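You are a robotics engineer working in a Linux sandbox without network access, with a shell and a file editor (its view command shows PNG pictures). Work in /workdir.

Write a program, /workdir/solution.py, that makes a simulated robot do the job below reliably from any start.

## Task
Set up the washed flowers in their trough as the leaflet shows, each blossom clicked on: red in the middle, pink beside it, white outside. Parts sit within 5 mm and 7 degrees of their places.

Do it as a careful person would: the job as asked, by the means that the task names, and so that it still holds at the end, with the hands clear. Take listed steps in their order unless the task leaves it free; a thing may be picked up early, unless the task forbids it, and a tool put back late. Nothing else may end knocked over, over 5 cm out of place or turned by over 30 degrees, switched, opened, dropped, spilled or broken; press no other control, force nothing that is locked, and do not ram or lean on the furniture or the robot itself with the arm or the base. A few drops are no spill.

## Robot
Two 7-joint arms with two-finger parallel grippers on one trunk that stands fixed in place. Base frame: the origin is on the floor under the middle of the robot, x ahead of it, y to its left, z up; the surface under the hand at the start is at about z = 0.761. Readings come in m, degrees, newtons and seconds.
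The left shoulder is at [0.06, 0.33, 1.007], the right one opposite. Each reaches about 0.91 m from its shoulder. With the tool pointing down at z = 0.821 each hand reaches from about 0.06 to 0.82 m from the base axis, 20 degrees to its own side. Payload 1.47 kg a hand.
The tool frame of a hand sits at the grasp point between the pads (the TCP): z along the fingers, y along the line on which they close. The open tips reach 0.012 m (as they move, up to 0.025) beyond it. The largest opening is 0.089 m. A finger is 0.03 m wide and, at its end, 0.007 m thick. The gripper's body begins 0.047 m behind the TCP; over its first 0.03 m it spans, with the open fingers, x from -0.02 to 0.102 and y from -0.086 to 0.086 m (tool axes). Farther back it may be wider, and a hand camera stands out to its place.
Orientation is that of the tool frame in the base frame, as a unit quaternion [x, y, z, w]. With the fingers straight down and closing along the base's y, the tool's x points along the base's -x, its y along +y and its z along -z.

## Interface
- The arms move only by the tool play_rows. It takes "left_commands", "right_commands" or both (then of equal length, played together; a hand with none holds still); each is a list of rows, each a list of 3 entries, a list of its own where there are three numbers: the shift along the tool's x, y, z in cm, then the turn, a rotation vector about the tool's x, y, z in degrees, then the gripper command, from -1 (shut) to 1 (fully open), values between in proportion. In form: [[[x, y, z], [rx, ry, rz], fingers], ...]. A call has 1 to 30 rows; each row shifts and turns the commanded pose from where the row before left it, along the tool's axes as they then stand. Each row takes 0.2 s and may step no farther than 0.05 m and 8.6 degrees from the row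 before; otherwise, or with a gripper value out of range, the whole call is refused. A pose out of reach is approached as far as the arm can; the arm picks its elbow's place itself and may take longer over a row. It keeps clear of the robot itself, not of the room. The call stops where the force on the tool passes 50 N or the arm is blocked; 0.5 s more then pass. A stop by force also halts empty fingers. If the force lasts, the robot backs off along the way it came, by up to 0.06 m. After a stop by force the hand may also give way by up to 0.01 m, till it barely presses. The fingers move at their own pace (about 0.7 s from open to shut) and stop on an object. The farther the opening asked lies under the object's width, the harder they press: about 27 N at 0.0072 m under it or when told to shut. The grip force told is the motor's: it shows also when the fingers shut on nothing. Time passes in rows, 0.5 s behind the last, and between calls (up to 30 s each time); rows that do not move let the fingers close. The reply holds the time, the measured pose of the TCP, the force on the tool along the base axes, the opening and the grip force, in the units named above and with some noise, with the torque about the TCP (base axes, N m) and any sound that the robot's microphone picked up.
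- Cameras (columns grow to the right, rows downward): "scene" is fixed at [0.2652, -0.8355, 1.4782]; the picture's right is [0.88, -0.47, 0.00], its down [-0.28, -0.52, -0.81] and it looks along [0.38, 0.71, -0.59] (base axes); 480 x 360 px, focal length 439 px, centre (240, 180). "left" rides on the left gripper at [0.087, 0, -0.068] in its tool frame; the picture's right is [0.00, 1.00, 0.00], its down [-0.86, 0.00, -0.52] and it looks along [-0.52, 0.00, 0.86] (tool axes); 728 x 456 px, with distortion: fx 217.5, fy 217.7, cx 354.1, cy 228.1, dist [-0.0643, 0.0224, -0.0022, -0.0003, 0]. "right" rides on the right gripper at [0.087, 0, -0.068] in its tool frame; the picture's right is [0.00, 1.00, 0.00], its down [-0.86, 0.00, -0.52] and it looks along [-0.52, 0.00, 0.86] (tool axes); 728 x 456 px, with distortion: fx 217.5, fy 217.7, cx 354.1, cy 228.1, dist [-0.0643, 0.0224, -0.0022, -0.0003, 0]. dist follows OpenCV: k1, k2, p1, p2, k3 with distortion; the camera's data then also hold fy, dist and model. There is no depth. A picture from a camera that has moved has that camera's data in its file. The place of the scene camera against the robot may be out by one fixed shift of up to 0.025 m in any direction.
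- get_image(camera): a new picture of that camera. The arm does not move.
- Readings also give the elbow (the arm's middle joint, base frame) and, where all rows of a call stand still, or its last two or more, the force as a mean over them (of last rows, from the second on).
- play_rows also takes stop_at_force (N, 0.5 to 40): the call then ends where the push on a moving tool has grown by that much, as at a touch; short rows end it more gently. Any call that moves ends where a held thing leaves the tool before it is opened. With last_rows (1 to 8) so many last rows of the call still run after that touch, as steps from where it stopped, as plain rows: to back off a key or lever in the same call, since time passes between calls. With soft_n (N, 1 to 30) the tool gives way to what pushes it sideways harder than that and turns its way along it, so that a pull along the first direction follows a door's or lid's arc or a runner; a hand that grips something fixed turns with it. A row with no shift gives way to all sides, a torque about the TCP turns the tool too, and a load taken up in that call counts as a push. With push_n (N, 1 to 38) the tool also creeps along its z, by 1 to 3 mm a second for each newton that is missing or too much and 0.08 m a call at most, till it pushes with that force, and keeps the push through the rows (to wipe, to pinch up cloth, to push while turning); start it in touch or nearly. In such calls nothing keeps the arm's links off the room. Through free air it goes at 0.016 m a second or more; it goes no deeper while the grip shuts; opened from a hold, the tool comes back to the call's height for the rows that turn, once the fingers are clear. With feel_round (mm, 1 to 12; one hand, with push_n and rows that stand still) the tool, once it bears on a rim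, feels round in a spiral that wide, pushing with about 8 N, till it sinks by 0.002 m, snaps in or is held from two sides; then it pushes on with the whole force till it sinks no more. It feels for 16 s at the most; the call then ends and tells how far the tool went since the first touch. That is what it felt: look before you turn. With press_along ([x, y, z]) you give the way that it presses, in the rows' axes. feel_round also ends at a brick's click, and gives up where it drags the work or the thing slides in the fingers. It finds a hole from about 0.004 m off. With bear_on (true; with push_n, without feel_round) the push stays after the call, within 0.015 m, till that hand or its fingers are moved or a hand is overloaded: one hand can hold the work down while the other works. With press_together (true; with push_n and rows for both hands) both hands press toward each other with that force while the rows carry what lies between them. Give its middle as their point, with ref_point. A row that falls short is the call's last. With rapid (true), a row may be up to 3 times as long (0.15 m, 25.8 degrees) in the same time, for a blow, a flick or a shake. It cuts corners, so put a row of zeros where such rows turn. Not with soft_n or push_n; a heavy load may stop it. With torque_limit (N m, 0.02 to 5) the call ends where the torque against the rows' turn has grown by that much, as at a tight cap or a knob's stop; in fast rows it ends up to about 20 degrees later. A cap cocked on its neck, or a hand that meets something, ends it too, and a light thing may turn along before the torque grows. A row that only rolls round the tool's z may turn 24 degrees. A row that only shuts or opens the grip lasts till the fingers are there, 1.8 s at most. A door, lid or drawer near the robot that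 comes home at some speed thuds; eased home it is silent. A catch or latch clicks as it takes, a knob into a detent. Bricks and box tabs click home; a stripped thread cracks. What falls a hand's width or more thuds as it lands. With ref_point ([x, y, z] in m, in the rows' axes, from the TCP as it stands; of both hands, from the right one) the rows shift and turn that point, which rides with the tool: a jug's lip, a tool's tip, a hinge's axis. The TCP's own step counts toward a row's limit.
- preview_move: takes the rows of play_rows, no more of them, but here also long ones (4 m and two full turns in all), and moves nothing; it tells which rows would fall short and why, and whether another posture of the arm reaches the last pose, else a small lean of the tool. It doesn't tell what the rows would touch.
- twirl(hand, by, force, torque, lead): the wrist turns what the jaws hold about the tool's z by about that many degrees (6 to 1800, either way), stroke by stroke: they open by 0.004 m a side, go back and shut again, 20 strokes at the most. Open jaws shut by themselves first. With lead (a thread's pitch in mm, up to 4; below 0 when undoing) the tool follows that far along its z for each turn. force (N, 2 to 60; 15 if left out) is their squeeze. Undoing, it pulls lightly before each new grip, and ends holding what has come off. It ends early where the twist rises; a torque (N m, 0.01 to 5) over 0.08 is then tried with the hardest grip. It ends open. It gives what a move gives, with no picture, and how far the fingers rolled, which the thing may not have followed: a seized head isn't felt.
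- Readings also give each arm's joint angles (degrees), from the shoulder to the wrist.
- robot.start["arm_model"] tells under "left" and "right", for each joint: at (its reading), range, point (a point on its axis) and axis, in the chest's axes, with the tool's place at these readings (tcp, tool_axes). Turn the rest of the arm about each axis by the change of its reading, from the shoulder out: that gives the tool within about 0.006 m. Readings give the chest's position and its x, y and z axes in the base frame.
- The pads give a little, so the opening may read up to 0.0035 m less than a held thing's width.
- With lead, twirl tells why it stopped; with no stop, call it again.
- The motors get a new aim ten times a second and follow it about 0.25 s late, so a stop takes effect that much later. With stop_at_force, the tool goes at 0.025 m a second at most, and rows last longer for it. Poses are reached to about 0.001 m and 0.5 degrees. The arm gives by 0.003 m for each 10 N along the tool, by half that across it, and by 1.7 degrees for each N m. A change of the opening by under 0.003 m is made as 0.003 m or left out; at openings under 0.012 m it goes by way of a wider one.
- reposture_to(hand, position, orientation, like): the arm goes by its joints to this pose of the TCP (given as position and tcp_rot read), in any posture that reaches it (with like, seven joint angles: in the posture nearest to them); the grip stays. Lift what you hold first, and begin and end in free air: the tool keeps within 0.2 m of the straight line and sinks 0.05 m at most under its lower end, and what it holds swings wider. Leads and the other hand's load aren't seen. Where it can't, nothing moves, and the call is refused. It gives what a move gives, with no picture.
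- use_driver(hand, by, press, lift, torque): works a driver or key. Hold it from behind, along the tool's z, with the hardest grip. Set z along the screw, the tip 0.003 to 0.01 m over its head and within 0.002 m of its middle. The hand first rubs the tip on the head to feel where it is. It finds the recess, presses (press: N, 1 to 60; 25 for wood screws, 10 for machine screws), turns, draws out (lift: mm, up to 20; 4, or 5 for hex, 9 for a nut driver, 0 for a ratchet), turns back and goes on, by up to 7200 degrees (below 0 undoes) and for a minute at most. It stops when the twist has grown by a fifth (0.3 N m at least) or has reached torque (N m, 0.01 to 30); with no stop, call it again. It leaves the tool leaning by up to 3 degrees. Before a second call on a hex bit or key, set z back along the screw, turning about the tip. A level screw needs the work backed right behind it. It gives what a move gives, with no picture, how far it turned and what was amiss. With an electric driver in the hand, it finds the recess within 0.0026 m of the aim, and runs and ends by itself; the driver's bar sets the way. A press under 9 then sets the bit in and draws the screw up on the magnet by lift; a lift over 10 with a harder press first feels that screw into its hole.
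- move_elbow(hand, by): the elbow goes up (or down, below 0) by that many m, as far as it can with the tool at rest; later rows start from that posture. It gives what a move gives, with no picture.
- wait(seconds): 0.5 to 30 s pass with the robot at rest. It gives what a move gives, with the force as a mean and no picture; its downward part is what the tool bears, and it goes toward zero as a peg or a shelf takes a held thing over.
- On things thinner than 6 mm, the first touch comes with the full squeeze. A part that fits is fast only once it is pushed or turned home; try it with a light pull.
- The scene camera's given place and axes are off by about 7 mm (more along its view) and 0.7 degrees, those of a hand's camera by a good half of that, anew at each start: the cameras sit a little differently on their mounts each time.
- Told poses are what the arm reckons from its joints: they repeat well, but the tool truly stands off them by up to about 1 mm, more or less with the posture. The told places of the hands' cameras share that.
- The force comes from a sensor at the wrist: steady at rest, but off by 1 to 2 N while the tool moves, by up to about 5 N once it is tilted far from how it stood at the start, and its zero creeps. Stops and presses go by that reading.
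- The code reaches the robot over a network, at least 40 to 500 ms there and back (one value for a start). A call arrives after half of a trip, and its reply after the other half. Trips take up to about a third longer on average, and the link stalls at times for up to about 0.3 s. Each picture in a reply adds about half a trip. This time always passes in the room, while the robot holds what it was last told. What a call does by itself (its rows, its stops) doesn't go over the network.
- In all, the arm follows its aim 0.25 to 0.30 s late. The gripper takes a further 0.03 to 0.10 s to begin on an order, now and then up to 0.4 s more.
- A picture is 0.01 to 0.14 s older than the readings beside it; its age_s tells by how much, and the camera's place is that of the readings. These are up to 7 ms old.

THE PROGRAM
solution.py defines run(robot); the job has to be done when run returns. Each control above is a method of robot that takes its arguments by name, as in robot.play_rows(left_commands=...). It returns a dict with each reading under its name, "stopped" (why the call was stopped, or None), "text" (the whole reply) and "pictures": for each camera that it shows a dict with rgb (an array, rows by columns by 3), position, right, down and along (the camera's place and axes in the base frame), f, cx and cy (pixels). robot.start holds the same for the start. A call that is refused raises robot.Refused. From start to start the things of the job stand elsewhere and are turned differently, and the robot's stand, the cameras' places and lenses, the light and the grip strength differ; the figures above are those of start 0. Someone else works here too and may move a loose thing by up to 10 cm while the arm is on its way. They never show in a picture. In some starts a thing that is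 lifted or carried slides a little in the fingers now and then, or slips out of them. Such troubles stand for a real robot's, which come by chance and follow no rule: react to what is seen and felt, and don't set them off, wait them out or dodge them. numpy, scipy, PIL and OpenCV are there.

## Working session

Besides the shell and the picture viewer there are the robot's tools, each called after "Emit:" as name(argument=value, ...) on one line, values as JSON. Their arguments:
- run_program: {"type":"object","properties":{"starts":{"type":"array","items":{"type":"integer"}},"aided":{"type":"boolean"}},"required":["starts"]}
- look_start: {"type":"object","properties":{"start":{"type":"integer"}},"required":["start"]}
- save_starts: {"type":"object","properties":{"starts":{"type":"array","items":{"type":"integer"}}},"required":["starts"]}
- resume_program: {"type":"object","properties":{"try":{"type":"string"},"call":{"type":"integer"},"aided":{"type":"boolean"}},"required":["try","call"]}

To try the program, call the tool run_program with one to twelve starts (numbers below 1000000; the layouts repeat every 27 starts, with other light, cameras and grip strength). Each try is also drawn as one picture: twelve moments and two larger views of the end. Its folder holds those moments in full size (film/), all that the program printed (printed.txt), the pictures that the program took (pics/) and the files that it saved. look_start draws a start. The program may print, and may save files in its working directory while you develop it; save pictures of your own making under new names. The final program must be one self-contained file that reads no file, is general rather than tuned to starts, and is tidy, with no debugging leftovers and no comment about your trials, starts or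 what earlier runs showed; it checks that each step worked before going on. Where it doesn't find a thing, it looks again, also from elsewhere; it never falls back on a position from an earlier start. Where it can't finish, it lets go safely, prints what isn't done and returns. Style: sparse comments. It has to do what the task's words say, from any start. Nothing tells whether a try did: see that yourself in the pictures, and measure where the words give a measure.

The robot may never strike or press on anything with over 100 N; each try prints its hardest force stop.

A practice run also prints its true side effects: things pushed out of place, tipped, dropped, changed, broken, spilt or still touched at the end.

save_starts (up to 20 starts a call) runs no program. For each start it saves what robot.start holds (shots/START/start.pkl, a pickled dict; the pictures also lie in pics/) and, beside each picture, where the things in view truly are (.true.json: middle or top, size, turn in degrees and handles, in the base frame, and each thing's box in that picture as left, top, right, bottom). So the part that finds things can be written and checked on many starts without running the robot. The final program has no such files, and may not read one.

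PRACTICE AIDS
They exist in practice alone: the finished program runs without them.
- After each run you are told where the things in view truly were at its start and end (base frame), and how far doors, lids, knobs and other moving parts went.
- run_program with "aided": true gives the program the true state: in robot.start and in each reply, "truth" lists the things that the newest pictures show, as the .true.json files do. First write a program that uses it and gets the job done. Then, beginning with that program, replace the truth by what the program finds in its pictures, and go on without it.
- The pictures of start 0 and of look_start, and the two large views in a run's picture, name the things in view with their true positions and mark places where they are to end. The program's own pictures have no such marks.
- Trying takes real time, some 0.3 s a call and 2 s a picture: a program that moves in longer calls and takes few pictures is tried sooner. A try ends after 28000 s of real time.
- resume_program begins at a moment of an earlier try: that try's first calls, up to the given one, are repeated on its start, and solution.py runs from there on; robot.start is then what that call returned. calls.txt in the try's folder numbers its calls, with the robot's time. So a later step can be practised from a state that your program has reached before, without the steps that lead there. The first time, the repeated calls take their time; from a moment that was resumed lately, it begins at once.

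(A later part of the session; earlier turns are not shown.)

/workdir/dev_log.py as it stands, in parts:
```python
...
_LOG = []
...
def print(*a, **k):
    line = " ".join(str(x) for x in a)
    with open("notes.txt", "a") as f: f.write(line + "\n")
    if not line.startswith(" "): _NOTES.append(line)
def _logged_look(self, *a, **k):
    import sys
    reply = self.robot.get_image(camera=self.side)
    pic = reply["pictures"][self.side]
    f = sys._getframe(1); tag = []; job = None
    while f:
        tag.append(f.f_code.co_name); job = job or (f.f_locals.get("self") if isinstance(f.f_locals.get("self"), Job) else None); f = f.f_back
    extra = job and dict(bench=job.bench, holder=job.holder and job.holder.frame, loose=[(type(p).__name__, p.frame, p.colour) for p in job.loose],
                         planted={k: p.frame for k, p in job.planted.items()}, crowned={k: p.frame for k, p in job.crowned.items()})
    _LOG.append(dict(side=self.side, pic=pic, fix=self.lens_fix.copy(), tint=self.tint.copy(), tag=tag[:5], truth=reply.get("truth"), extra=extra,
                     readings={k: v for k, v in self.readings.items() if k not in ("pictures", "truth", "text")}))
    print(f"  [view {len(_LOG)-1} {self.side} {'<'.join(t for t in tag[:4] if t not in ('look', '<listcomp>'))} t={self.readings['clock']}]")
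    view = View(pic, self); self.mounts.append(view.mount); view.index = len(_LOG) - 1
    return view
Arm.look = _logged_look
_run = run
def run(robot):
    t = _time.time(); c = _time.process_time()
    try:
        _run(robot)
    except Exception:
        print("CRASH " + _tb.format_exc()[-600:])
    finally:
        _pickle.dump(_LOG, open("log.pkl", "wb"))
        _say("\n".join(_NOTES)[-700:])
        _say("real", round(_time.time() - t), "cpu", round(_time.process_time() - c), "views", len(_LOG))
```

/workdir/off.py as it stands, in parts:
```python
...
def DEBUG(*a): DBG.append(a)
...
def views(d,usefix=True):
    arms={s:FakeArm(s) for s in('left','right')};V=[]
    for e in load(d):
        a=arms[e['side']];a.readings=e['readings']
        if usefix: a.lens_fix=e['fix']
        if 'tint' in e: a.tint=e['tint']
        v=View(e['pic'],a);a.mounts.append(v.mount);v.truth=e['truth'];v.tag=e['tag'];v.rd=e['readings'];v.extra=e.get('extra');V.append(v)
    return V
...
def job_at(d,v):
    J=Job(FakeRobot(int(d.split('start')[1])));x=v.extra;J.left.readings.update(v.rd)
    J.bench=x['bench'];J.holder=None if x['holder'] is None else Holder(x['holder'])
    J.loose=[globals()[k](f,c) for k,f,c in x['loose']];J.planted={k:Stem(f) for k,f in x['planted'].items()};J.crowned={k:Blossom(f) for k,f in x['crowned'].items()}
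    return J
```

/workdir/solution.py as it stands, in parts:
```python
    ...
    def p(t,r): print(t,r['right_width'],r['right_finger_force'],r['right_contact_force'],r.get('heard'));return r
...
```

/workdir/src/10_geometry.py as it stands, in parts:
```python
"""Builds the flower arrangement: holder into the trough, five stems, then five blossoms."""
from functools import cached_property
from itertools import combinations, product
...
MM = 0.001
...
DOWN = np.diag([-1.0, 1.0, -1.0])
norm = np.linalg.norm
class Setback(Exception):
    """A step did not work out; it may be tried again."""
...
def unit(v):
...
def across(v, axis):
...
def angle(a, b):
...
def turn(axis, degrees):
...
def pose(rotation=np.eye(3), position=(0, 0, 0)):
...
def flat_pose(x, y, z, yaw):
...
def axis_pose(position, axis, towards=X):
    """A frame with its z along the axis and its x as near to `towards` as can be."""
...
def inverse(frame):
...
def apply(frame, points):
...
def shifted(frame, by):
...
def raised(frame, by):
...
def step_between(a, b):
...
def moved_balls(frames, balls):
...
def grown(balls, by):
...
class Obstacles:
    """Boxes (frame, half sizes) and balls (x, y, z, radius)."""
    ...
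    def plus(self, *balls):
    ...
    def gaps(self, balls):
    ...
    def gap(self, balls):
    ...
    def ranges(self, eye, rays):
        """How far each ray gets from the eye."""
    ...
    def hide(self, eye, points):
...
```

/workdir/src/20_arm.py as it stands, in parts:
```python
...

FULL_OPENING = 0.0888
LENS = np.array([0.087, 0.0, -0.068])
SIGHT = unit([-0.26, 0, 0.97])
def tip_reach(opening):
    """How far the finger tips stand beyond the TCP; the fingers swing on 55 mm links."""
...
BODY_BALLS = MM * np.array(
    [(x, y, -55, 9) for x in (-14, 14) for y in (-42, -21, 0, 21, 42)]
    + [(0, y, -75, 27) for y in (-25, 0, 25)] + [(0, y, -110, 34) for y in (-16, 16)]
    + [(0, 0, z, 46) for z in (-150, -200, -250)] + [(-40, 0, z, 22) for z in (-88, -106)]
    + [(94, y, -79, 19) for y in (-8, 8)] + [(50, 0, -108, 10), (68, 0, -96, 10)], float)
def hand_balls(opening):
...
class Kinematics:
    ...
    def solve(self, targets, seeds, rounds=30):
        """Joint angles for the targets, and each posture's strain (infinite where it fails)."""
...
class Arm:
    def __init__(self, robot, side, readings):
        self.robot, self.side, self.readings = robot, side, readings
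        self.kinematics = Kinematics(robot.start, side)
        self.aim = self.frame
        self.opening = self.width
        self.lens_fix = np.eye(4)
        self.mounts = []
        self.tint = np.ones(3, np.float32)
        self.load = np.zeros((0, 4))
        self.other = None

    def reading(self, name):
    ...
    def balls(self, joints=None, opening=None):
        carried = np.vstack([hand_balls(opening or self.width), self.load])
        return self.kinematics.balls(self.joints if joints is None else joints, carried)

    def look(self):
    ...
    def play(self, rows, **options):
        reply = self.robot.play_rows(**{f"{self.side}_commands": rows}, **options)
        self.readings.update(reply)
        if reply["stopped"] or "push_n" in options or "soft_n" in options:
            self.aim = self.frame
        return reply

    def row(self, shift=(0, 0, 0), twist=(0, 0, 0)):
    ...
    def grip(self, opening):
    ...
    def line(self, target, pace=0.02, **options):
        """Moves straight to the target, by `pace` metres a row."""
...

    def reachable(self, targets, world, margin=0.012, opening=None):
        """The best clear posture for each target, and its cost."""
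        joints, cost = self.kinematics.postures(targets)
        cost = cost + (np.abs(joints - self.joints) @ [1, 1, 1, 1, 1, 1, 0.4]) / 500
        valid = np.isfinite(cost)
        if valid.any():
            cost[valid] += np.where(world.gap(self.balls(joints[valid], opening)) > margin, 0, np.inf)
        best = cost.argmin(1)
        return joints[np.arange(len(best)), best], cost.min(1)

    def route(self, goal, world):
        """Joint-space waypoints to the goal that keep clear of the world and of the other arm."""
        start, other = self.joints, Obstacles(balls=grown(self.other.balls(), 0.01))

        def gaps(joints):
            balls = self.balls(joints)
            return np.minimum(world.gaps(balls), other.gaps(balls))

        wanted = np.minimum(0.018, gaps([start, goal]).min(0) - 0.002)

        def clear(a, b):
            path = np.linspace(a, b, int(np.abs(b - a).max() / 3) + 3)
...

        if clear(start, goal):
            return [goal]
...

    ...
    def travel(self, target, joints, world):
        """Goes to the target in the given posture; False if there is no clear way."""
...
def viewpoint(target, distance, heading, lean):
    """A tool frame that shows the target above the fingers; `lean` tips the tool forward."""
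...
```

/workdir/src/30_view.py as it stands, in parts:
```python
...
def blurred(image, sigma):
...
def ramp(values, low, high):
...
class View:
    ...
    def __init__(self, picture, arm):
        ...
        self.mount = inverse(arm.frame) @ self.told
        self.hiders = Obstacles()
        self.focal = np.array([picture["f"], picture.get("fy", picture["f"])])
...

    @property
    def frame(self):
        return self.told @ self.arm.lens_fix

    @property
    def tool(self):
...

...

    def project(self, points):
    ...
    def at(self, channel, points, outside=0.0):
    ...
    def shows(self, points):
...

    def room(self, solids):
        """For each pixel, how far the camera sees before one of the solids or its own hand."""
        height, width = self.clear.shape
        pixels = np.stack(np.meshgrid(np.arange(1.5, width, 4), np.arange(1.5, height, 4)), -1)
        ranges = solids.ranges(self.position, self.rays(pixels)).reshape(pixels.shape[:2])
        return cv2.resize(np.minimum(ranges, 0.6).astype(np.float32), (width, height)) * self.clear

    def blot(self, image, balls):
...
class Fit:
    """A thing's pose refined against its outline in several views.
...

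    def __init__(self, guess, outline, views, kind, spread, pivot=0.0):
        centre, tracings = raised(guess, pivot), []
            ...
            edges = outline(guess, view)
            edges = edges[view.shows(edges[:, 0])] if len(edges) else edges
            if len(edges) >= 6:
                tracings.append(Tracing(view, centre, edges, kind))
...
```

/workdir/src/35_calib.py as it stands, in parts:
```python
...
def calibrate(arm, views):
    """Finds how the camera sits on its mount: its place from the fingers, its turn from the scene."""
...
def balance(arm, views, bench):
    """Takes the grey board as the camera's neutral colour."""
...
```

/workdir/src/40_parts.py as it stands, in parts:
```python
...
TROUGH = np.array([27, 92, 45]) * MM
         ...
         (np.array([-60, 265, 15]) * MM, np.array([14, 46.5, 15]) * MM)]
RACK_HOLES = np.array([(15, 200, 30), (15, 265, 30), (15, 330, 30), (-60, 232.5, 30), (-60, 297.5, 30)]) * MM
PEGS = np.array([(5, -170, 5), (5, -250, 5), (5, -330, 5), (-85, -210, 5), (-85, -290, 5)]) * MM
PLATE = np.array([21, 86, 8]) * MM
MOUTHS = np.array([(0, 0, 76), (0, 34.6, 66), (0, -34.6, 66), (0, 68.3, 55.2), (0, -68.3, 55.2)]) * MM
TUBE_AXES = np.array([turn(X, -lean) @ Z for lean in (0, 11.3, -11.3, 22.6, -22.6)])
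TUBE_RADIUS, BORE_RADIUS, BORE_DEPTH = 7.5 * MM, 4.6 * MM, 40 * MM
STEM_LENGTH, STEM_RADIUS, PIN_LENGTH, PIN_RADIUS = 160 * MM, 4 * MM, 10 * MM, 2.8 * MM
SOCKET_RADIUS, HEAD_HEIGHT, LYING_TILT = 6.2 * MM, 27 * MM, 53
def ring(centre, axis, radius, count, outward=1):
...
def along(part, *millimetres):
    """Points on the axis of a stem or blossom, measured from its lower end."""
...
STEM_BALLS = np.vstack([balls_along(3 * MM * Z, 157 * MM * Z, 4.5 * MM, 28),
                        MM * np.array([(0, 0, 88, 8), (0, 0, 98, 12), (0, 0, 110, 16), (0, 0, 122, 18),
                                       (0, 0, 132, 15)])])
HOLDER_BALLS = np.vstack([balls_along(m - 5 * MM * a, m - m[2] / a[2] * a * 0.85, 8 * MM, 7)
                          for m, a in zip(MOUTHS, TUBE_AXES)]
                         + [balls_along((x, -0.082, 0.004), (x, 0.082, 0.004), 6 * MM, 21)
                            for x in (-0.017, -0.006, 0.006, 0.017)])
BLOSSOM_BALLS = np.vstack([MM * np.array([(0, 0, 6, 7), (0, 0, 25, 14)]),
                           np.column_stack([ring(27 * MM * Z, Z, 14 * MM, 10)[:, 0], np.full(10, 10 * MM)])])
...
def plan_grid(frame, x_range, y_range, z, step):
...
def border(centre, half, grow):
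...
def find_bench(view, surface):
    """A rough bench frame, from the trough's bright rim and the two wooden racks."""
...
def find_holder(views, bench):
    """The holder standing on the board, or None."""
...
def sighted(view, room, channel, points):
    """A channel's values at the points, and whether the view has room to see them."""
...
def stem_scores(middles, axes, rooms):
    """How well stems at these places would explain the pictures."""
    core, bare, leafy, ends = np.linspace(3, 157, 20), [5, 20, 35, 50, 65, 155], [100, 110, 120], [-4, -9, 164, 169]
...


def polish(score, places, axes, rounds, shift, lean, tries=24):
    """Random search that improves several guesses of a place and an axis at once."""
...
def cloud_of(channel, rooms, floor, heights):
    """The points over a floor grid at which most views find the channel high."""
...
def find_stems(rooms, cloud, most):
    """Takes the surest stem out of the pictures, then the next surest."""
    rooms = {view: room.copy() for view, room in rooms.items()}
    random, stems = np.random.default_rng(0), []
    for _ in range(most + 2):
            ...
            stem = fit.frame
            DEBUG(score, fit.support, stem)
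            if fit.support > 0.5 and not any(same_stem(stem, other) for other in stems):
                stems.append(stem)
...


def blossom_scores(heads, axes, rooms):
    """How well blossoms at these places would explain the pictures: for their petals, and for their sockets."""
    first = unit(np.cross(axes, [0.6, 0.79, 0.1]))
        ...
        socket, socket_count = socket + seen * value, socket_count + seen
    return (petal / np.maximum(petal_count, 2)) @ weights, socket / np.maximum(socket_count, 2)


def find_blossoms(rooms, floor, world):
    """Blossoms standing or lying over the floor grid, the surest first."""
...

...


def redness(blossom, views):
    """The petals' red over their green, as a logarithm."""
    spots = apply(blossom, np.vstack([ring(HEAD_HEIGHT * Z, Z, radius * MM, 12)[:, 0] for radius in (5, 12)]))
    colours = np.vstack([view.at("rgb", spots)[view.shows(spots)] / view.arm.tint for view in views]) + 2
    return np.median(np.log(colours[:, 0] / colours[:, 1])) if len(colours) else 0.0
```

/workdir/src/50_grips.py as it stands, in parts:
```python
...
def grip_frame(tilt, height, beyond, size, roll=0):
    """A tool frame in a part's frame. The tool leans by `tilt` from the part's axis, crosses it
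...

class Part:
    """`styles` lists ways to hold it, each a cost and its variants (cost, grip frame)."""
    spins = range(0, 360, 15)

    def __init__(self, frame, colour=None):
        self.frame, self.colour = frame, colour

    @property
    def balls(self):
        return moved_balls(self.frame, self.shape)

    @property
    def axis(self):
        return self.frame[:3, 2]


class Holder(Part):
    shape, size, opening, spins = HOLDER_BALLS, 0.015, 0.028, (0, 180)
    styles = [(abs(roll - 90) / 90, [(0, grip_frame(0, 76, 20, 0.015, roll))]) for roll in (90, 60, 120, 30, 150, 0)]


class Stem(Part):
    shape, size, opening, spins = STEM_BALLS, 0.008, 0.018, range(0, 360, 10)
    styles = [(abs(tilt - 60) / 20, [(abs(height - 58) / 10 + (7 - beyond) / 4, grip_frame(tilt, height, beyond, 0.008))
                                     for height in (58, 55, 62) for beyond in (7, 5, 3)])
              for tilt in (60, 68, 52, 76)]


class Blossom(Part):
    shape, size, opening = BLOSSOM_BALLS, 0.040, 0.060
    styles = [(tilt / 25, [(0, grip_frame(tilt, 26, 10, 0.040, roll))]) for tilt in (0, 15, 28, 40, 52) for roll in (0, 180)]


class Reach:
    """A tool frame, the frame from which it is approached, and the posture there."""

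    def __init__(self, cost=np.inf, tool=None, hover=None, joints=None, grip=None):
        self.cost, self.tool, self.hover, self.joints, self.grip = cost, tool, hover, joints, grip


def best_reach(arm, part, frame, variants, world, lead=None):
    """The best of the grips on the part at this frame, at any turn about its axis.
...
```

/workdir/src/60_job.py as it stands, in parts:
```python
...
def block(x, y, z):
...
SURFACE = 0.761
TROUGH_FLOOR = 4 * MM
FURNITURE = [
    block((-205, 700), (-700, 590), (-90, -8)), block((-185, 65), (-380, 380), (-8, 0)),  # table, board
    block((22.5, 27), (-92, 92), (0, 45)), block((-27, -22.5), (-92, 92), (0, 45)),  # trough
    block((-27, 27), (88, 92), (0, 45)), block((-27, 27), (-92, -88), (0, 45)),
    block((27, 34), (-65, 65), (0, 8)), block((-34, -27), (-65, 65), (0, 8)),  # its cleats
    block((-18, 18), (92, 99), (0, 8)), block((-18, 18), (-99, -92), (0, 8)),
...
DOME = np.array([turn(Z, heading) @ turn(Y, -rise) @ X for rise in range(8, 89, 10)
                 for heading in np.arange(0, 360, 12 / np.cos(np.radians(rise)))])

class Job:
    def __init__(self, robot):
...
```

```bash
cd /workdir && python3 - <<'E'
s=open('src/35_calib.py').read().replace("< 0.7:","< 0.6:");open('src/35_calib.py','w').write(s)
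s=open('src/20_arm.py').read()
s=s.replace("FULL_OPENING = 0.0888","FULL_OPENING, SLIM_OPENING = 0.0888, 0.013")
s=s.replace('''        self.load = np.zeros((0, 4))
        self.other = None
''','''        self.held = self.grasp = self.other = None
        self.claim = np.zeros((0, 4))
        self.heard = ""
''')
s=s.replace('''    @property
    def force(self):
        return self.reading("contact_force")

''','')
s=s.replace('''        carried = np.vstack([hand_balls(opening or self.width), self.load])
        return self.kinematics.balls(self.joints if joints is None else joints, carried)
''','''        carried = hand_balls(opening or self.width)
        if self.held:
            carried = np.vstack([carried, moved_balls(self.grasp, self.held.shape)])
        return self.kinematics.balls(self.joints if joints is None else joints, carried)

    def space(self):
        """What the other arm has to keep out of."""
        return grown(np.vstack([self.balls()[0], self.claim]), 0.01)

    def hold(self, part, frame):
        self.held, self.grasp = part, inverse(self.aim) @ frame

    @property
    def load(self):
        return self.aim @ self.grasp

    def check_hold(self):
        if self.held and self.width < self.held.widths[0]:
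            name, self.held = self.held.name, None
            raise Setback(f"the {name} slipped out of the fingers")
''')
s=s.replace('''        self.readings.update(reply)
        if reply["stopped"] or "push_n" in options or "soft_n" in options:
            self.aim = self.frame
        return reply
''','''        self.note(reply, bool(reply["stopped"]) or "push_n" in options)
        return reply

    def note(self, reply, off_course):
        self.readings.update(reply)
        self.heard += str(reply.get("heard", ""))
        if off_course:
            self.aim = self.frame
        self.check_hold()
''')
s=s.replace('''        self.readings.update(reply)
        self.aim = self.frame if reply["stopped"] else target
''','''        self.aim = target
        self.note(reply, reply["stopped"])
''')
s=s.replace('''    def reachable(''','''    def carry(self, frame, pace, **options):
        """Moves the held part straight to the frame."""
        return self.line(frame @ inverse(self.grasp), pace, **options)

    def feel(self, direction, millimetres, force):
        """Presses along the direction, feeling round for a hole."""
        return self.play([self.row()] * 5, push_n=force, feel_round=millimetres,
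                         press_along=(direction @ self.aim[:3, :3]).tolist())

    def reachable(''')
s=s.replace("Obstacles(balls=grown(self.other.balls(), 0.01))","Obstacles(balls=grown(self.other.balls(), 0.01))")
s=s.replace("0.4]) / 500","0.4]) / 350")
open('src/20_arm.py','w').write(s)

s=open('src/30_view.py').read()
s=s.replace("spread, pivot=0.0):","spread, pivot=0.0, hiders=Obstacles()):")
s=s.replace("            edges = edges[view.shows(edges[:, 0])] if len(edges) else edges\n","            if len(edges):\n                edges = edges[view.shows(edges[:, 0]) & ~hiders.hide(view.position, edges[:, 0])]\n")
s=s.replace("self.hiders = Obstacles()","self.hiders = Obstacles()")
s=s.replace('''    def room(self, solids):
        """For each pixel, how far the camera sees before one of the solids or its own hand."""''','''    def room(self, farthest):
        """For each pixel, how far the camera sees before a known thing or its own hand."""''').replace("solids.ranges(","self.hiders.ranges(").replace("np.minimum(ranges, 0.6)","np.minimum(ranges, farthest)")
s+='''def pinned_down(*fits):
    """Whether two views from different sides bear out all the fits."""
    frame = fits[0].frame
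    sights = [unit(across(view.position - frame[:3, 3], frame[:3, 2]))
              for view in fits[0].views if all(view in fit.views for fit in fits)]
    return any(abs(a @ b) < 0.87 for a, b in combinations(sights, 2))


'''
open('src/30_view.py','w').write(s)

s=open('src/40_parts.py').read()
s=s.replace('''[(0, 0, 88, 8), (0, 0, 98, 12), (0, 0, 110, 16), (0, 0, 122, 18),
                                       (0, 0, 132, 15)]''','''[(0, 0, 82, 8), (0, 0, 93, 12), (0, 0, 106, 16), (0, 0, 118, 18),
                                       (0, 0, 128, 16)]''')
s=s.replace("RACK_HOLES = np.array([(15, 200, 30), (15, 265, 30), (15, 330, 30), (-60, 232.5, 30), (-60, 297.5, 30)]) * MM\n","")
s=s.replace("            DEBUG(score, fit.support, stem)\n","")
s=s.replace('''    """Takes the surest stem out of the pictures, then the next surest."""
    rooms = {view: room.copy() for view, room in rooms.items()}
''','''    """Finds the surest stem and blots it out of the rooms, then the next surest."""
''')
i=s.index("def find_blossoms");j=s.index("def redness")
s=s[:i]+'''def blossom_near(spot, rooms, scatter):
    """The likeliest blossom with its head near the spot, and its score."""
    def score(heads, axes):
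        return blossom_scores(heads, axes, rooms) + 0.1 * ramp(axes[:, 2], 0.95, 1)

    rests = [Z] * 8 + [-Z] * 2 + [turn(Z, heading) @ turn(Y, LYING_TILT) @ Z for heading in range(0, 360, 20)]
    axes = np.repeat(rests, 40, 0)
    heads = spot + np.random.default_rng(0).normal(size=axes.shape) * scatter
    best = np.argsort(-score(heads, axes))[:5]
    heads, axes, scores = polish(score, heads[best], axes[best], 8, 2 * MM, 0.1)
    best = scores.argmax()
    axis = Z if axes[best, 2] > 0.96 else axes[best]
    return scores[best], axis_pose(heads[best] - HEAD_HEIGHT * axes[best], axis)


def find_blossoms(rooms, floor, world):
    """Places over the floor grid that look like blossoms, each with its score."""
    grid, hits, count = floor + 0.022 * Z, 0, 0
    for view, room in rooms.items():
        value, seen = sighted(view, room, "petal_like", grid)
        hits, count = hits + seen * value, count + seen
    likeness = blurred(hits / np.maximum(count, 2.5), 2)
    peaks = (likeness == ndimage.maximum_filter(likeness, 7)) & (likeness > 0.5)
    spots = grid[peaks][np.argsort(-likeness[peaks])]
    spots = spots[world.gaps(np.insert(spots, 3, 10 * MM, axis=1)) > 0]
    return [blossom_near(spot, rooms, 6 * MM) for spot in spots[:16]]


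'''+s[j:]
s=s.replace("pictures: for their petals, and for their sockets.","pictures.").replace("@ weights, socket /","@ weights + socket /")
s=s.replace('''def redness(blossom, views):
    """The petals' red over their green, as a logarithm."""
    spots = apply(blossom, np.vstack([ring(HEAD_HEIGHT * Z, Z, radius * MM, 12)[:, 0] for radius in (5, 12)]))
''','''def petal_spots(blossom, *radii):
    return apply(blossom, np.vstack([ring(HEAD_HEIGHT * Z, Z, radius * MM, 12)[:, 0] for radius in radii]))


def petal_colour(blossom, views):
    spots = petal_spots(blossom, 5, 12)
''').replace('''    return np.median(np.log(colours[:, 0] / colours[:, 1])) if len(colours) else 0.0
''','''    redness = np.median(np.log(colours[:, 0] / colours[:, 1])) if len(colours) else 0.0
    return "red" if redness > 0.9 else "pink" if redness > 0.27 else "white"
''')
open('src/40_parts.py','w').write(s)

s=open('src/50_grips.py').read()
i=s.index("class Part");j=s.index("class Reach")
s=s[:i]+'''class Part:
    """A piece of the set.

    `styles` are the ways to hold it for fitting and `rough_styles` those for moving it aside; each is
    a cost and its variants (cost, grip frame). `rests` are ways to put it on the board, `marks` the
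    points that a camera should see, and `rises` the angles over its cross plane to see them from."""
    spins, lead = range(0, 360, 15), 0.06

    def __init__(self, frame):
        self.frame = frame

    @property
    def balls(self):
        return moved_balls(self.frame, self.shape)

    def shown_in(self, view):
        fit = self.refit([view])
        return bool(fit.views) and norm(np.diff([view.project(apply(frame, self.marks))
                                                 for frame in (self.frame, fit.frame)], axis=0), axis=-1).min() < 7

    def lies_under(self, stem):
        offsets = along(stem.frame, *range(0, 161, 4))[:, None] - self.balls[:, :3]
        return ((norm(offsets[..., :2], axis=-1) < self.balls[:, 3]) & (offsets[..., 2] > 4 * MM)).any()


class Holder(Part):
    name, shape, spins = "holder", HOLDER_BALLS, (0, 180)
    size, widths, opening = 0.015, (0.011, 0.019), 0.028
    marks, rises = np.vstack([MOUTHS, MOUTHS * [1, 1.2, 0.1]]), (45, 60)
    styles = [(abs(roll - 90) / 90, [(0, grip_frame(0, 76, 20, 0.015, roll))]) for roll in range(0, 180, 30)]
    rough_styles = styles
    rests = [flat_pose(0, 0, 0, yaw) for yaw in (0, 20, -20)]

    def refit(self, views):
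        return Fit(self.frame, holder_outline, views, "dark", [5, 5, 2, 0.5, 0.5, 3])


class Stem(Part):
    name, shape, spins = "stem", STEM_BALLS, range(0, 360, 10)
    size, widths, opening = 0.008, (0.004, 0.0115), 0.018
    marks, rises = np.outer([0, 15, 30, 45, 60, 150, 160], MM * Z), (-15, 25)
    styles = [(abs(tilt - 62) / 20, [(abs(height - 55) / 15 + (7 - beyond) / 3, grip_frame(tilt, height, beyond, 0.008))
                                     for height in (55, 60, 46, 37) for beyond in (7, 5, 3.5)])
              for tilt in (62, 74, 50)]
    rough_styles = [(abs(tilt - 90) / 30, [(abs(height - 55) / 60 + (6 - beyond) / 3,
                                            grip_frame(tilt, height, beyond, 0.008, roll))
                                           for height in (55, 40, 25, 10, 156) for beyond in (6, 3)])
                    for tilt in (90, 68, 112, 50, 130) for roll in (0, 180)]
    rests = [flat_pose(0, 0, 0.015, yaw) @ raised(pose(turn(Y, 83)), -STEM_LENGTH / 2)
             for yaw in (90, -90, 60, -60, 120, -120)]

    def refit(self, views):
        return Fit(self.frame, stem_outline, views, "green", [3, 3, 8, 2, 2, 0], STEM_LENGTH / 2)


class Blossom(Part):
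    shape, lead = BLOSSOM_BALLS, 0.03
    size, widths, opening = 0.040, (0.022, 0.052), 0.060
    marks, rises = np.outer([2, 6, 10, 30], MM * Z), (-15, 25)
    styles = [(tilt / 25, [(0, grip_frame(tilt, 27, 10, 0.040, roll))]) for tilt in (0, 15, 28, 40, 52) for roll in (0, 180)]
    rough_styles = styles + [(3, [(0, grip_frame(tilt, 27, 6, 0.040, roll))]) for tilt in (80, 105, 125) for roll in (0, 180)]
    rests = [np.eye(4)] + [flat_pose(0, 0, 0.016, yaw) @ pose(turn(Y, 70)) for yaw in (0, 90, 180, 270)]

    def __init__(self, frame, colour):
        super().__init__(frame)
        self.colour, self.name = colour, f"{colour} blossom"

    def refit(self, views):
        guess = blossom_near(along(self.frame, HEAD_HEIGHT / MM), {view: view.room(0.5) for view in views}, 4 * MM)[1]
        lean = 0 if guess[2, 2] > 0.99 else 8
        return Fit(guess, socket_outline, views, "green", [3, 3, 3, lean, lean, 0], 6 * MM)

    def shown_in(self, view):
        return (view.at("petal_like", petal_spots(self.frame, 8, 14, 19)).mean() > 0.35
                and (petal_colour(self.frame, [view]) == "white") == (self.colour == "white"))


'''+s[j:]
s+='''class Plan:
    """How an arm takes a part and where it brings it: to its seat, or else aside."""

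    def __init__(self, cost=np.inf, part=None, arm=None, pick=None, put=None):
        self.cost, self.part, self.arm, self.pick, self.put = cost, part, arm, pick, put
        self.aside = False


def cheapest(options):
    return min(options, key=lambda option: option.cost, default=Plan())


'''
open('src/50_grips.py','w').write(s)

s=open('src/60_job.py').read()
s=s[:s.index("class Job")].replace("TROUGH_FLOOR = 4","TROUGH_FLOOR = 6").rstrip()+'''
# Each is a spot on the bench, the camera's distance, and the tool's heading and lean.
SIGHTS = {"left": [((0, 0, 0.045), 0.2, 5, -8), ((-0.05, 0, 0.02), 0.26, 5, 30), ((-0.12, 0.2, 0), 0.29, 10, -10),
                   ((0.02, 0.2, 0), 0.29, 10, -10), ((-0.05, 0.33, 0), 0.29, 30, 0), ((-0.05, 0.3, 0), 0.29, -100, -5),
                   ((-0.05, 0.1, 0), 0.29, -80, 5)],
          "right": [((0, 0, 0.045), 0.2, -5, -8), ((-0.06, -0.28, 0.02), 0.28, -15, -10),
                    ((-0.08, -0.27, 0.02), 0.26, -70, 45), ((-0.06, -0.27, 0.02), 0.26, -20, 47),
                    ((-0.06, -0.25, 0.02), 0.26, 35, 47), ((-0.07, -0.25, 0.02), 0.27, 85, 47),
                    ((-0.05, -0.1, 0.02), 0.26, 80, 5)]}
PLACES = ["middle", "inner left", "inner right", "outer left", "outer right"]
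COLOURS = ["red", "pink", "pink", "white", "white"]
TRIES = 7


class Job:
    def __init__(self, robot):
        readings = dict(robot.start)
        self.arms = self.left, self.right = Arm(robot, "left", readings), Arm(robot, "right", readings)
        self.left.other, self.right.other = self.right, self.left
        self.bench = self.holder = self.origin = None
        self.loose, self.planted, self.crowned, self.decoys = [], {}, {}, []
        self.random = np.random.default_rng(0)
        self.setbacks = 0

    def world(self, *without):
        if self.bench is None:
            return Obstacles([block((250, 1400), (-1000, 1000), (0, 900)), block((700, 1400), (-1000, 1000), (0, 1050))])
        parts = [self.holder, *self.loose, *self.planted.values(), *self.crowned.values()]
        return Obstacles([(self.bench @ frame, half) for frame, half in FURNITURE],
                         [part.balls for part in parts if part and part not in without])

    def whim(self, *shape):
        """Noise that makes a repeated attempt differ from the one that failed."""
        return self.random.uniform(-1, 1, shape) * min(self.setbacks, 2) / 2

    # ------------------------------------------------------------ moving and looking

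    def go(self, arm, targets, costs=None):
        """Goes to the handiest of the targets, by default the earliest; False if none can be had."""
        world = self.world()
        joints, strain = arm.reachable(targets, world.plus(arm.other.space()))
        costs = strain + (0.15 * np.arange(len(targets)) if costs is None else costs)
        return any(arm.travel(targets[i], joints[i], world) for i in np.argsort(costs)[:5] if np.isfinite(costs[i]))

    def park(self, arm):
        side = 1 if arm is self.left else -1
        return self.go(arm, [pose(turn(Z, side * heading) @ DOWN, (0.42, side * 0.4, z))
                             for z in (1.04, 1.12) for heading in (50, 130, -70)])

    def approach(self, arm, reach):
        ends = [reach.joints, arm.kinematics.solve([reach.tool], [reach.joints], 10)[0][0]]
        crowded = Obstacles(balls=arm.other.balls()).gap(arm.balls(ends)).min() < 0.04
        if crowded or not arm.travel(reach.hover, reach.joints, self.world()):
            if not (self.park(arm.other) and arm.travel(reach.hover, reach.joints, self.world())):
                raise Setback(f"the {arm.side} arm has no clear way")
        arm.claim = np.vstack([*arm.balls(ends), moved_balls(raised(reach.tool, -0.05), BODY_BALLS)])

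    def hiders(self, arm, *subjects):
        return self.world(*subjects).plus(moved_balls(arm.other.frame, hand_balls(arm.other.width)))

    def look(self, arm, *subjects):
        view = arm.look()
        view.hiders = self.hiders(arm, *subjects)
        return view

    def overlook(self, arm, spot, distance, heading, lean):
        heading += np.degrees(np.arctan2(self.bench[1, 0], self.bench[0, 0])) + 15 * self.whim()
        spot = apply(self.bench, spot + self.whim(3) * [0.05, 0.05, 0])
        targets = [viewpoint(spot, far * distance, heading + swerve, lean + more)
                   for far, more in ((1, 0), (1, 12), (1.3, 0), (1, 25), (1.3, 20), (1.7, 12)) for swerve in (0, 15, -15)]
        return [arm.look()] if self.go(arm, targets) else []

    def peer(self, arm, spots, axis, rises, earlier, subject):
        """Looks at the spots from close by, from a side about the axis that the earlier views have not had."""
        hiders, target, distance = self.hiders(arm, subject), spots.mean(0), 0.17
        hiders.balls = grown(hiders.balls, 4 * MM)
        rise = np.degrees(np.arcsin(DOME @ axis))
        costs = np.abs(rise - np.clip(rise, *rises)) / 10 + 2 * np.abs(DOME[:, 2] - 0.8) + self.whim(len(DOME))
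        costs += [8 * hiders.hide(target + distance * way, spots).mean() for way in DOME]
        for view in earlier:
            costs += 3 * np.maximum(0, np.abs(unit(across(DOME, axis)) @ unit(across(view.position - target, axis))) - 0.45)
        world, eye = self.world().plus(arm.other.space()), inverse(axis_pose(LENS, SIGHT))
        for batch in np.split(np.argsort(costs)[:72], 6):
            options = [(costs[i] + 3 * (far - 1), axis_pose(target + far * distance * DOME[i], -DOME[i])
                        @ pose(turn(Z, roll)) @ eye) for i in batch for far in (1, 1.2, 1.45) for roll in range(0, 360, 40)]
            prices, tools = map(np.array, zip(*options))
            order = np.argsort(prices)
            clear = order[world.gap(moved_balls(tools[order], hand_balls(arm.width))) > 0.014][:100]
            if len(clear) and self.go(arm, tools[clear], prices[clear]):
                return self.look(arm, subject)
        raise Setback(f"the {arm.side} camera has no clear view")

    def inspect(self, arm, part, views=()):
        """Measures a part from two sides; False if it is not there."""
        views = list(views)
        while True:
            if len(views) > 1:
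                fit = part.refit(views)
                if pinned_down(fit):
                    part.frame = fit.frame
                    return True
                if len(views) > 3 or len(views) > 2 and not fit.views:
                    return False
            views.append(self.peer(arm, apply(part.frame, part.marks), part.frame[:3, 2], part.rises, views, part))

    # ------------------------------------------------------------ surveying

    def tour(self, arm, with_fingers=False):
        self.park(arm.other)
        arm.grip(SLIM_OPENING)
        views = self.overlook(arm, *SIGHTS[arm.side][0])
        if with_fingers:
            for opening in (FULL_OPENING, 0.02):
                arm.grip(opening)
                views.append(arm.look())
            arm.grip(SLIM_OPENING)
        return views + [view for sight in SIGHTS[arm.side][1:] for view in self.overlook(arm, *sight)]

    def get_bearings(self):
        self.bench = None
        self.park(self.right)
        spot = np.array([0.58, 0.12, SURFACE]) + self.whim(3) * [0.08, 0.15, 0]
        self.go(self.left, [viewpoint(spot, 0.39, heading, lean) for lean in (5, 20) for heading in (5, 20)])
        self.bench = find_bench(self.left.look(), SURFACE)
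        if self.bench is None:
            raise Setback("the trough was not found")
        tours = {arm: self.tour(arm, with_fingers=True) for arm in self.arms}
        for arm, views in tours.items():
            calibrate(arm, views)
            balance(arm, views, self.bench)
        views = [view for views in tours.values() for view in views if view.opening < 0.015]
        fit = Fit(self.bench, trough_outline, [view for view in views if norm(view.position - self.bench[:3, 3]) < 0.37],
                  "light", [6, 6, 8, 0, 0, 2])
        if not pinned_down(fit):
            raise Setback("the trough was not seen clearly")
        self.bench = fit.frame
        self.take_stock(views)

    def survey(self):
        self.take_stock(self.tour(self.left) + self.tour(self.right))

    def take_stock(self, views):
        """Finds the parts that are still loose."""
        self.loose = []
        for view in views:
            view.hiders = self.world()
        if not self.holder:
            self.spot_holder(views)
            for view in views:
                view.hiders = self.world()
        rooms = {view: view.room(0.5) for view in views}
        for (view, room), part in product(rooms.items(), [*self.planted.values(), *self.crowned.values()]):
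            view.blot(room, grown(part.balls, 2 * MM))
        floor = plan_grid(self.bench, (-0.3, 0.3), (-0.56, 0.58), 0, 4 * MM)
        if len(self.planted) < 5:
            cloud = cloud_of("stem_like", rooms, floor, np.r_[-4:50:5, 55:170:12] * MM)
            for stem in find_stems(rooms, cloud, 5 - len(self.planted)):
                slots = [slot for slot in range(5) if self.holder and self.stands_in(stem, slot)]
                self.planted.update({slot: Stem(stem) for slot in slots})
                self.loose += [] if slots else [Stem(stem)]
        self.spot_blossoms(rooms, floor)

    def spot_holder(self, views):
        seated = Holder(self.holder_seat).refit(views)
        guess = find_holder(views, self.bench)
        if pinned_down(seated) and seated.support > 0.5 and self.is_seated(seated.frame):
            self.holder = Holder(seated.frame)
        elif guess is not None:
            self.loose.append(Holder(Holder(guess).refit(views).frame))

    def spot_blossoms(self, rooms, floor):
        def doubt(entry):
            return sum(0.4 for decoy in self.decoys if norm(decoy - along(entry[1], 20)) < 0.025) - entry[0]

        wanted, found = [colour for slot, colour in enumerate(COLOURS) if slot not in self.crowned], []
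        for score, frame in sorted(find_blossoms(rooms, floor, self.world()), key=doubt):
            colour = petal_colour(frame, rooms)
            apart = all(norm(along(frame, 20) - along(other.frame, 20)) > 0.032 for other in found)
            if score > 0.75 and apart and colour in wanted:
                wanted.remove(colour)
                found.append(Blossom(frame, colour))
        self.loose += found

    # ------------------------------------------------------------ planning

    def plan_to(self, goal, part, styles, arms):
        world, best = self.world(part), Plan()
        for arm in sorted(arms, key=lambda arm: norm(part.frame[:3, 3] - arm.kinematics.points[0])):
            for cost, variants in sorted(styles, key=lambda style: style[0]):
                cost += 1 + self.whim()
                if cost + 1 < best.cost:
                    pick = best_reach(arm, part, part.frame, variants, world)
                    if cost + pick.cost < best.cost:
                        put = best_reach(arm, part, goal, [(0, pick.grip)], world, part.lead)
                        best = cheapest([best, Plan(cost + pick.cost + put.cost, part, arm, pick, put)])
        return best

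    def free_places(self, part):
        """For each way that the part can rest, the roomiest place in front of the trough."""
        things = self.world(part)
        things.boxes = things.boxes[2:]
        spots = np.array(list(product((-0.135, -0.11, -0.085), np.arange(-0.3, 0.31, 0.03))))
        places = []
        for rank, rest in enumerate(part.rests):
            frames = np.array([self.bench @ flat_pose(x, y, 0, 0) @ rest for x, y in spots])
            room = things.gap(moved_balls(frames, part.shape))
            costs = 0.3 * rank + 3 * np.abs(frames[:, 1, 3]) - 100 * np.minimum(room, 0.04) + self.whim(len(spots))
            if room[costs.argmin()] > 5 * MM:
                places.append((costs.min(), frames[costs.argmin()]))
        return [frame for _, frame in sorted(places, key=lambda place: place[0])]

    def plan_aside(self, part, arms):
        for place in self.free_places(part):
            plan = self.plan_to(place, part, part.rough_styles, arms)
            if plan.part:
                plan.aside = True
                return plan
        return Plan()

    def choose(self, parts, goal):
        """A plan for one of the parts, or for moving aside a part that is awkward or in the way."""
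        covers = {part: [other for other in self.loose if isinstance(other, Stem) and other is not part
                         and part.lies_under(other)] for part in parts}
        free = [part for part in parts if not covers[part]]
        covered = [part for part in parts if covers[part]]
        on_top = [other for other in self.loose if other not in parts and any(other in c for c in covers.values())]
        beside = [other for other in self.loose if other not in parts
                  and Obstacles(balls=[part.balls for part in parts]).gap(other.balls) < 0.03]
        for fitting, moving in ((free, free + on_top), (covered, covered + beside)):
            plan = cheapest(self.plan_to(goal, part, part.styles, self.arms) for part in fitting)
            if not plan.part:
                plan = cheapest(self.plan_aside(part, self.arms) for part in moving)
            if plan.part:
                return plan
        raise Setback(f"the {parts[0].name} cannot be gripped")

    # ------------------------------------------------------------ handling

    def fetch(self, name, goal):
        """Picks up a loose part of that name and holds it over the goal; gives the arm."""
        for _ in range(4):
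            if not any(part.name == name for part in self.loose):
                self.survey()
            parts = [part for part in self.loose if part.name == name]
            if not parts:
                raise Setback(f"no {name} was found")
            plan = self.choose(parts, goal)
            part, arm = plan.part, plan.arm
            if Obstacles(balls=arm.other.balls()).gap(part.balls) < 0.15:
                self.park(arm.other)
            arm.grip(min(part.opening, 0.03))
            if not self.inspect(arm, part):
                self.decoys.append(along(part.frame, 20))
                raise Setback(f"the {part.name} is not where it was seen")
            plan = self.plan_aside(part, [arm]) if plan.aside else self.plan_to(goal, part, part.styles, [arm])
            if plan.part:
                self.take(arm, part, plan.pick)
                self.approach(arm, plan.put)
                if not plan.aside:
                    return arm
                self.set_down(arm, plan.put)
        raise Setback(f"the {name} could not be picked up")

    def take(self, arm, part, pick):
        arm.grip(part.opening)
        self.approach(arm, pick)
        if not part.shown_in(self.look(arm, part)):
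            raise Setback(f"the {part.name} is no longer under the hand")
        arm.line(pick.tool, 4 * MM, stop_at_force=7)
        if norm(arm.frame[:3, 3] - pick.tool[:3, 3]) < 5 * MM:
            arm.grip(0)
        if not part.widths[0] < arm.width < part.widths[1]:
            arm.grip(part.opening)
            arm.line(pick.hover, 0.01)
            raise Setback(f"the fingers did not get hold of the {part.name}")
        self.loose.remove(part)
        arm.hold(part, part.frame)
        self.origin = Reach(0, arm.aim, shifted(arm.aim, 0.07 * Z), pick.joints)
        arm.line(self.origin.hover, 0.01)

    def let_go(self, arm):
        part, arm.held.frame = arm.held, arm.load
        arm.held = None
        arm.grip(part.opening)
        arm.line(raised(arm.aim, -0.05), 0.01)
        arm.claim = np.zeros((0, 4))
        return part

    def set_down(self, arm, put):
        arm.line(shifted(put.tool, -2 * MM * Z), 3 * MM, stop_at_force=4)
        self.loose.append(self.let_go(arm))

    def recover(self):
        """Puts down whatever is held and lifts the hands clear."""
        for arm in self.arms:
            arm.claim = np.zeros((0, 4))
            for _ in range(2):
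                try:
                    self.clear_hand(arm)
                    break
                except Setback as setback:
                    print(f"While clearing the {arm.side} hand, {setback}.")

    def clear_hand(self, arm):
        arm.check_hold()
        if arm.held:
            part, variants = arm.held, [(0, inverse(arm.grasp))]
            puts = (best_reach(arm, part, place, variants, self.world(), part.lead) for place in self.free_places(part))
            put = next((put for put in puts if np.isfinite(put.cost)), self.origin)
            self.approach(arm, put)
            self.set_down(arm, put)
        elif arm.opening == 0:
            arm.grip(0.02)
            arm.line(raised(arm.aim, -0.05), 0.01)

    # ------------------------------------------------------------ fitting

    def align(self, arm, base, goal, measure, spots, rises, gap):
        """Lines the held part up `gap` over its seat, both as the cameras see them; gives that seat.

        `measure(held frame, base frame, views)` fits the held part and the thing that takes it."""
        subject, base = (base, base.frame) if isinstance(base, Part) else (None, base)
        seat, views, fits = inverse(base) @ goal, [self.look(arm, subject)], ()
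        while not (fits and pinned_down(*fits)):
            if len(views) > 4:
                raise Setback(f"the {arm.held.name} and its seat were not seen clearly")
            views.append(self.peer(arm.other, spots, goal[:3, 2], rises, views[isinstance(arm.held, Blossom):], subject))
            arm.check_hold()
            fits = measure(arm.load, base, views)
        for again in (True, True, False):
            arm.hold(arm.held, fits[0].frame)
            base = fits[1].frame
            shift, twist = step_between(arm.load, raised(base @ seat, gap))
            if norm(twist) > 25:
                raise Setback(f"the {arm.held.name} has turned in the fingers")
            arm.carry(raised(base @ seat, max(gap, gap - shift[2])), 4 * MM)
            arm.carry(raised(base @ seat, gap), 4 * MM)
            if not again or norm(shift) < 1.5 * MM:
                break
            fits = measure(arm.load, base, [self.look(arm, subject), self.look(arm.other, subject)])
            if not set(fits[0].views) & set(fits[1].views):
                break
        return base @ seat

    def lower(self, arm, seat, height):
        """Lowers the held part toward its seat until it touches; gives its height over the seat."""
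        arm.carry(raised(seat, height), 1.4 * MM, stop_at_force=4)
        return step_between(seat, arm.load)[0][2]

    @property
    def holder_seat(self):
        return raised(self.bench, TROUGH_FLOOR)

    def is_seated(self, holder):
        return norm(holder[:3, 3] - self.holder_seat[:3, 3]) < 5 * MM and angle(holder[:3, 2], Z) < 3

    def stem_seat(self, slot):
        return self.holder.frame @ raised(axis_pose(MOUTHS[slot], TUBE_AXES[slot]), -BORE_DEPTH)

    def stands_in(self, stem, slot):
        return norm(along(stem, 40, 160) - along(self.stem_seat(slot), 40, 160), axis=1).max() < 0.01

    def seat_holder(self):
        def measure(holder, bench, views):
            fit = Fit(holder, holder_outline, views, "dark", [4, 4, 4, 4, 4, 4], 0.06)
            hiders = Obstacles(balls=[moved_balls(fit.frame, HOLDER_BALLS)])
            return fit, Fit(bench, trough_outline, views, "light", [1.5, 1.5, 1.5, 0, 0, 0.5], 0.045, hiders)

        arm = self.fetch("holder", self.holder_seat)
        goal = raised(arm.load, -Holder.lead)
        spots = apply(goal, border(0.045 * Z, TROUGH, 0)[::12])
        for _ in range(3):
            seat = self.align(arm, self.bench, goal, measure, spots, (30, 50), 0.046)
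            if self.lower(arm, seat, -3 * MM) < 6 * MM or self.lower(arm, seat, -3 * MM) < 6 * MM:
                break
            arm.carry(raised(seat, 0.052), 5 * MM)
        else:
            raise Setback("the holder does not go into the trough")
        holder = self.let_go(arm)
        holder.frame = self.holder_seat
        self.loose.append(holder)
        if not (self.inspect(arm, holder, [self.look(a, holder) for a in self.arms]) and self.is_seated(holder.frame)):
            raise Setback("the holder does not sit in the trough")
        self.holder = self.loose.pop()

    def plant(self, slot):
        def measure(stem, holder, views):
            return (Fit(stem, partial(foot_outline, top=45), views, "green", [4, 4, 6, 5, 5, 0], 0.035),
                    Fit(holder, holder_outline, views, "dark", [1.5, 1.5, 1.5, 0.4, 0.4, 0.6], 0.06))

        arm = self.fetch("stem", raised(self.stem_seat(slot), STEM_SLIDE))
        goal = raised(arm.load, -Stem.lead - STEM_SLIDE)
        for _ in range(3):
            seat = self.align(arm, self.holder, goal, measure, along(goal, *range(34, 80, 6)), (10, 30), 0.047)
            height = self.lower(arm, seat, STEM_SLIDE)
            if height > 0.028:
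                arm.feel(-seat[:3, 2], 3, 8)
                height = self.lower(arm, seat, STEM_SLIDE)
            if height < 0.028:
                break
            arm.carry(raised(seat, 0.055), 5 * MM)
        else:
            raise Setback("the stem does not go into its tube")
        self.lower(arm, seat, next((h for h in np.arange(0, height, 2 * MM) if self.world().gap(moved_balls(
            raised(seat, h) @ inverse(arm.grasp), hand_balls(Stem.opening))) > 2 * MM), height))
        stem = self.let_go(arm)
        stem.frame = self.stem_seat(slot)
        self.loose.append(stem)
        if not (self.inspect(arm, stem, [self.look(a, stem) for a in self.arms]) and self.stands_in(stem.frame, slot)):
            raise Setback("the stem does not stand in its tube")
        self.planted[slot] = self.loose.pop()

    def crown(self, slot):
        def measure(blossom, stem, views):
            return (Fit(blossom, socket_outline, views, "green", [4, 4, 4, 6, 6, 0], 0.01),
                    Fit(stem, pin_outline, views, "green", [2.5, 2.5, 2, 0, 0, 0]))

        stem = self.planted[slot]
        arm = self.fetch(f"{COLOURS[slot]} blossom", raised(stem.frame, STEM_LENGTH - PIN_LENGTH))
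        goal, arm.heard = raised(arm.load, -Blossom.lead), ""
        for _ in range(3):
            seat = self.align(arm, stem, goal, measure, along(goal, -6, 2, 10, 18, 26, 34), (-15, 12), 0.016)
            on_pin = self.lower(arm, seat, -3 * MM) < 6 * MM
            for force in (20, 35):
                if "snap" not in arm.heard and (on_pin or force == 20):
                    arm.feel(-seat[:3, 2], 1 if on_pin else 4, force)
                    on_pin = step_between(seat, arm.load)[0][2] < 6 * MM
            if "snap" in arm.heard:
                break
            arm.carry(raised(seat, 0.024), 4 * MM)
        else:
            raise Setback("the blossom does not click on")
        arm.carry(raised(seat, step_between(seat, arm.load)[0][2]), 2 * MM)
        self.crowned[slot] = self.let_go(arm)

    # ------------------------------------------------------------ the whole

    def steps_left(self):
        steps = [("holder in the trough", self.seat_holder)] * (not self.holder)
        steps += [(f"{PLACES[slot]} stem", partial(self.plant, slot)) for slot in range(5) if slot not in self.planted]
        return steps + [(f"{PLACES[slot]} {COLOURS[slot]} blossom", partial(self.crown, slot))
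                        for slot in range(5) if slot not in self.crowned]

    def work(self):
        oriented = False
        while self.steps_left() and self.setbacks < TRIES:
            try:
                if not oriented:
                    self.get_bearings()
                    oriented = True
                elif self.setbacks:
                    self.survey()
                name, step = self.steps_left()[0]
                step()
                print(f"Done: {name}.")
                self.setbacks = 0
            except Setback as setback:
                print(f"Setback: {setback}.")
                self.setbacks += 1
                self.recover()

    def withdraw(self):
        for arm in self.arms * 2:
            try:
                self.park(arm)
            except Setback as setback:
                print(f"While withdrawing, {setback}.")


def run(robot):
    job = Job(robot)
    job.work()
    job.withdraw()
    left = [name for name, _ in job.steps_left()]
    print(f"Not done: {', '.join(left)}." if left else "The flowers are set up.")
'''
s=s.replace("TROUGH_FLOOR = 6 * MM","TROUGH_FLOOR = 6 * MM\nSTEM_SLIDE = 20 * MM  # a stem that is let go this far above its seat slides home by itself")
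open('src/60_job.py','w').write(s)
s=open('src/50_grips.py').read()
s=s.replace('''name, shape, spins = "stem", STEM_BALLS, range(0, 360, 10)''','''name, shape, spins, lead = "stem", STEM_BALLS, range(0, 360, 10), 0.04''')
open('src/50_grips.py','w').write(s)
s=open('src/10_geometry.py').read().replace("import cached_property","import cached_property, partial");open('src/10_geometry.py','w').write(s)
s=open('src/60_job.py').read()
s=s.replace("arm.claim = np.vstack([*arm.balls(ends), moved_balls(raised(reach.tool, -0.05), BODY_BALLS)])",
"""deepest = shifted(reach.tool, -STEM_SLIDE * Z)
        arm.claim = np.vstack([*arm.balls(ends), *moved_balls(np.array([deepest, raised(deepest, -0.05)]), BODY_BALLS)])""")
open('src/60_job.py','w').write(s)

s=open('dev_log.py').read()
s=s.replace("p.colour)","getattr(p,'colour',None))").replace("extra = job and dict(","extra = job and dict(held={a.side:(a.held.name,a.load) for a in job.arms if a.held},")
s=s.replace('''    if not line.startswith(" "): _NOTES''','''    if not line.startswith((" ","Done")): _NOTES''')
s=s.replace('''print(f"  [view {len(_LOG)-1} {self.side} {'<'.join(t for t in tag[:4] if t not in ('look', '<listcomp>'))} t={self.readings['clock']}]")''','''print(f"  [{len(_LOG)-1}{self.side[0]} {self.readings['clock']:.0f}]")''')
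s=s.replace("_run = run",'''_FITS = []
def _f(x): return "[" + " ".join("%.1f" % v for v in np.ravel(x)) + "]"
def _err(A, B): return _f(np.r_[step_between(A, B)] * [1e3, 1e3, 1e3, 1, 1, 1])
def _wrap(cls, name, after):
    old = getattr(cls, name)
    def new(self, *a, **k):
        r = old(self, *a, **k); after(self, r, *a, **k); return r
    setattr(cls, name, new)
def _fit(self, r, guess, outline, views, kind, spread, pivot=0, hiders=None):
    name = getattr(outline, "__name__", "foot_")[:-8] or "foot"; views = list(views)
    _FITS.append(dict(name=name, guess=guess, frame=self.frame, views=[v.index for v in views], good=[v.index for v in self.views], spread=spread, pivot=pivot))
    if len(views) < 7: print(f"  fit{len(_FITS)-1} {name} {_err(raised(guess, pivot), raised(self.frame, pivot))} {self.support:.2f} {','.join(str(v.index) + ('' if v in self.views else 'x') for v in views)}")
_wrap(Fit, "__init__", _fit)
_note = Arm.note
def _noted(self, reply, off):
    if reply["stopped"] or reply.get("heard"): print("  stop", self.side[0], reply["clock"], str(reply["stopped"]).split("; the comm")[0].replace("the force on the tool changed by as much as was asked", "touch")[:150], reply.get("heard", ""), reply[self.side + "_width"])
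    _note(self, reply, off)
Arm.note = _noted
_wrap(Job, "lower", lambda s, r, *a: print("  lower", round(r * 1e3, 1)))
_wrap(Job, "take", lambda s, r, arm, part, pick: print("  took", arm.side, part.name, arm.width, "tilt", round(angle(pick.grip[:3, 2], -Z)), "tip", _f(apply(pick.grip, (0, 0, tip_reach(part.size))) * 1e3)))
_wrap(Job, "choose", lambda s, r, *a: print("  choose", r.part.name, _f(apply(inverse(s.bench), along(r.part.frame, 0, 160 if r.part.name == "stem" else 27)) * 1e3), r.arm.side, "ASIDE" * r.aside, _f([r.cost, r.pick.cost, r.put.cost])))
def _stock(s, r, views):
    T = {(t["name"], tuple(t["centre"])): t for v in views for t in _LOG[v.index]["truth"] or []}.values()
    def off(p):
        c = along(p.frame, {"stem": 80, "holder": 38}.get(p.name, 19)); d = [norm(c - t["centre"]) for t in T if t["name"].endswith(p.name)]
        return round(min(d) * 1e3) if d else (apply(inverse(s.bench), c)[:2] * 1e3).round().astype(int).tolist()
    print("  stock", " ".join(f"{p.name[0]}{off(p)}" for p in s.loose))
_wrap(Job, "take_stock", _stock)
_run = run''')
s=s.replace('''_pickle.dump(_LOG, open("log.pkl", "wb"))''','''_pickle.dump(_LOG, open("log.pkl", "wb")); _pickle.dump(_FITS, open("fits.pkl", "wb"))''')
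open('dev_log.py','w').write(s)
s=open('off.py').read().replace("globals()[k](f,c)","(Blossom(f,c) if c else globals()[k](f))").replace("v.truth=e['truth'];","v.index=len(V);v.truth=e['truth'];");open('off.py','w').write(s)
E
cat > n.sh <<'E'
#!/bin/bash
# n.sh RUN [from-pattern] [lines]
awk '/^  \[/{printf "%s",substr($0,3);next}{print}' /workdir/runs/$1/notes.txt | sed -n "/${2:-.}/,\$p" | head -${3:-60} | cut -c1-230
E
chmod +x n.sh; cat src/*.py dev_log.py > solution.py; python3 -c "import solution"; python3 -m pyflakes solution.py 2>&1 | head; df -h /workdir | tail -1
```

```text
python3.13: No module named pyflakes
/dev/vda        252G  2.3G   79G   3% /
```

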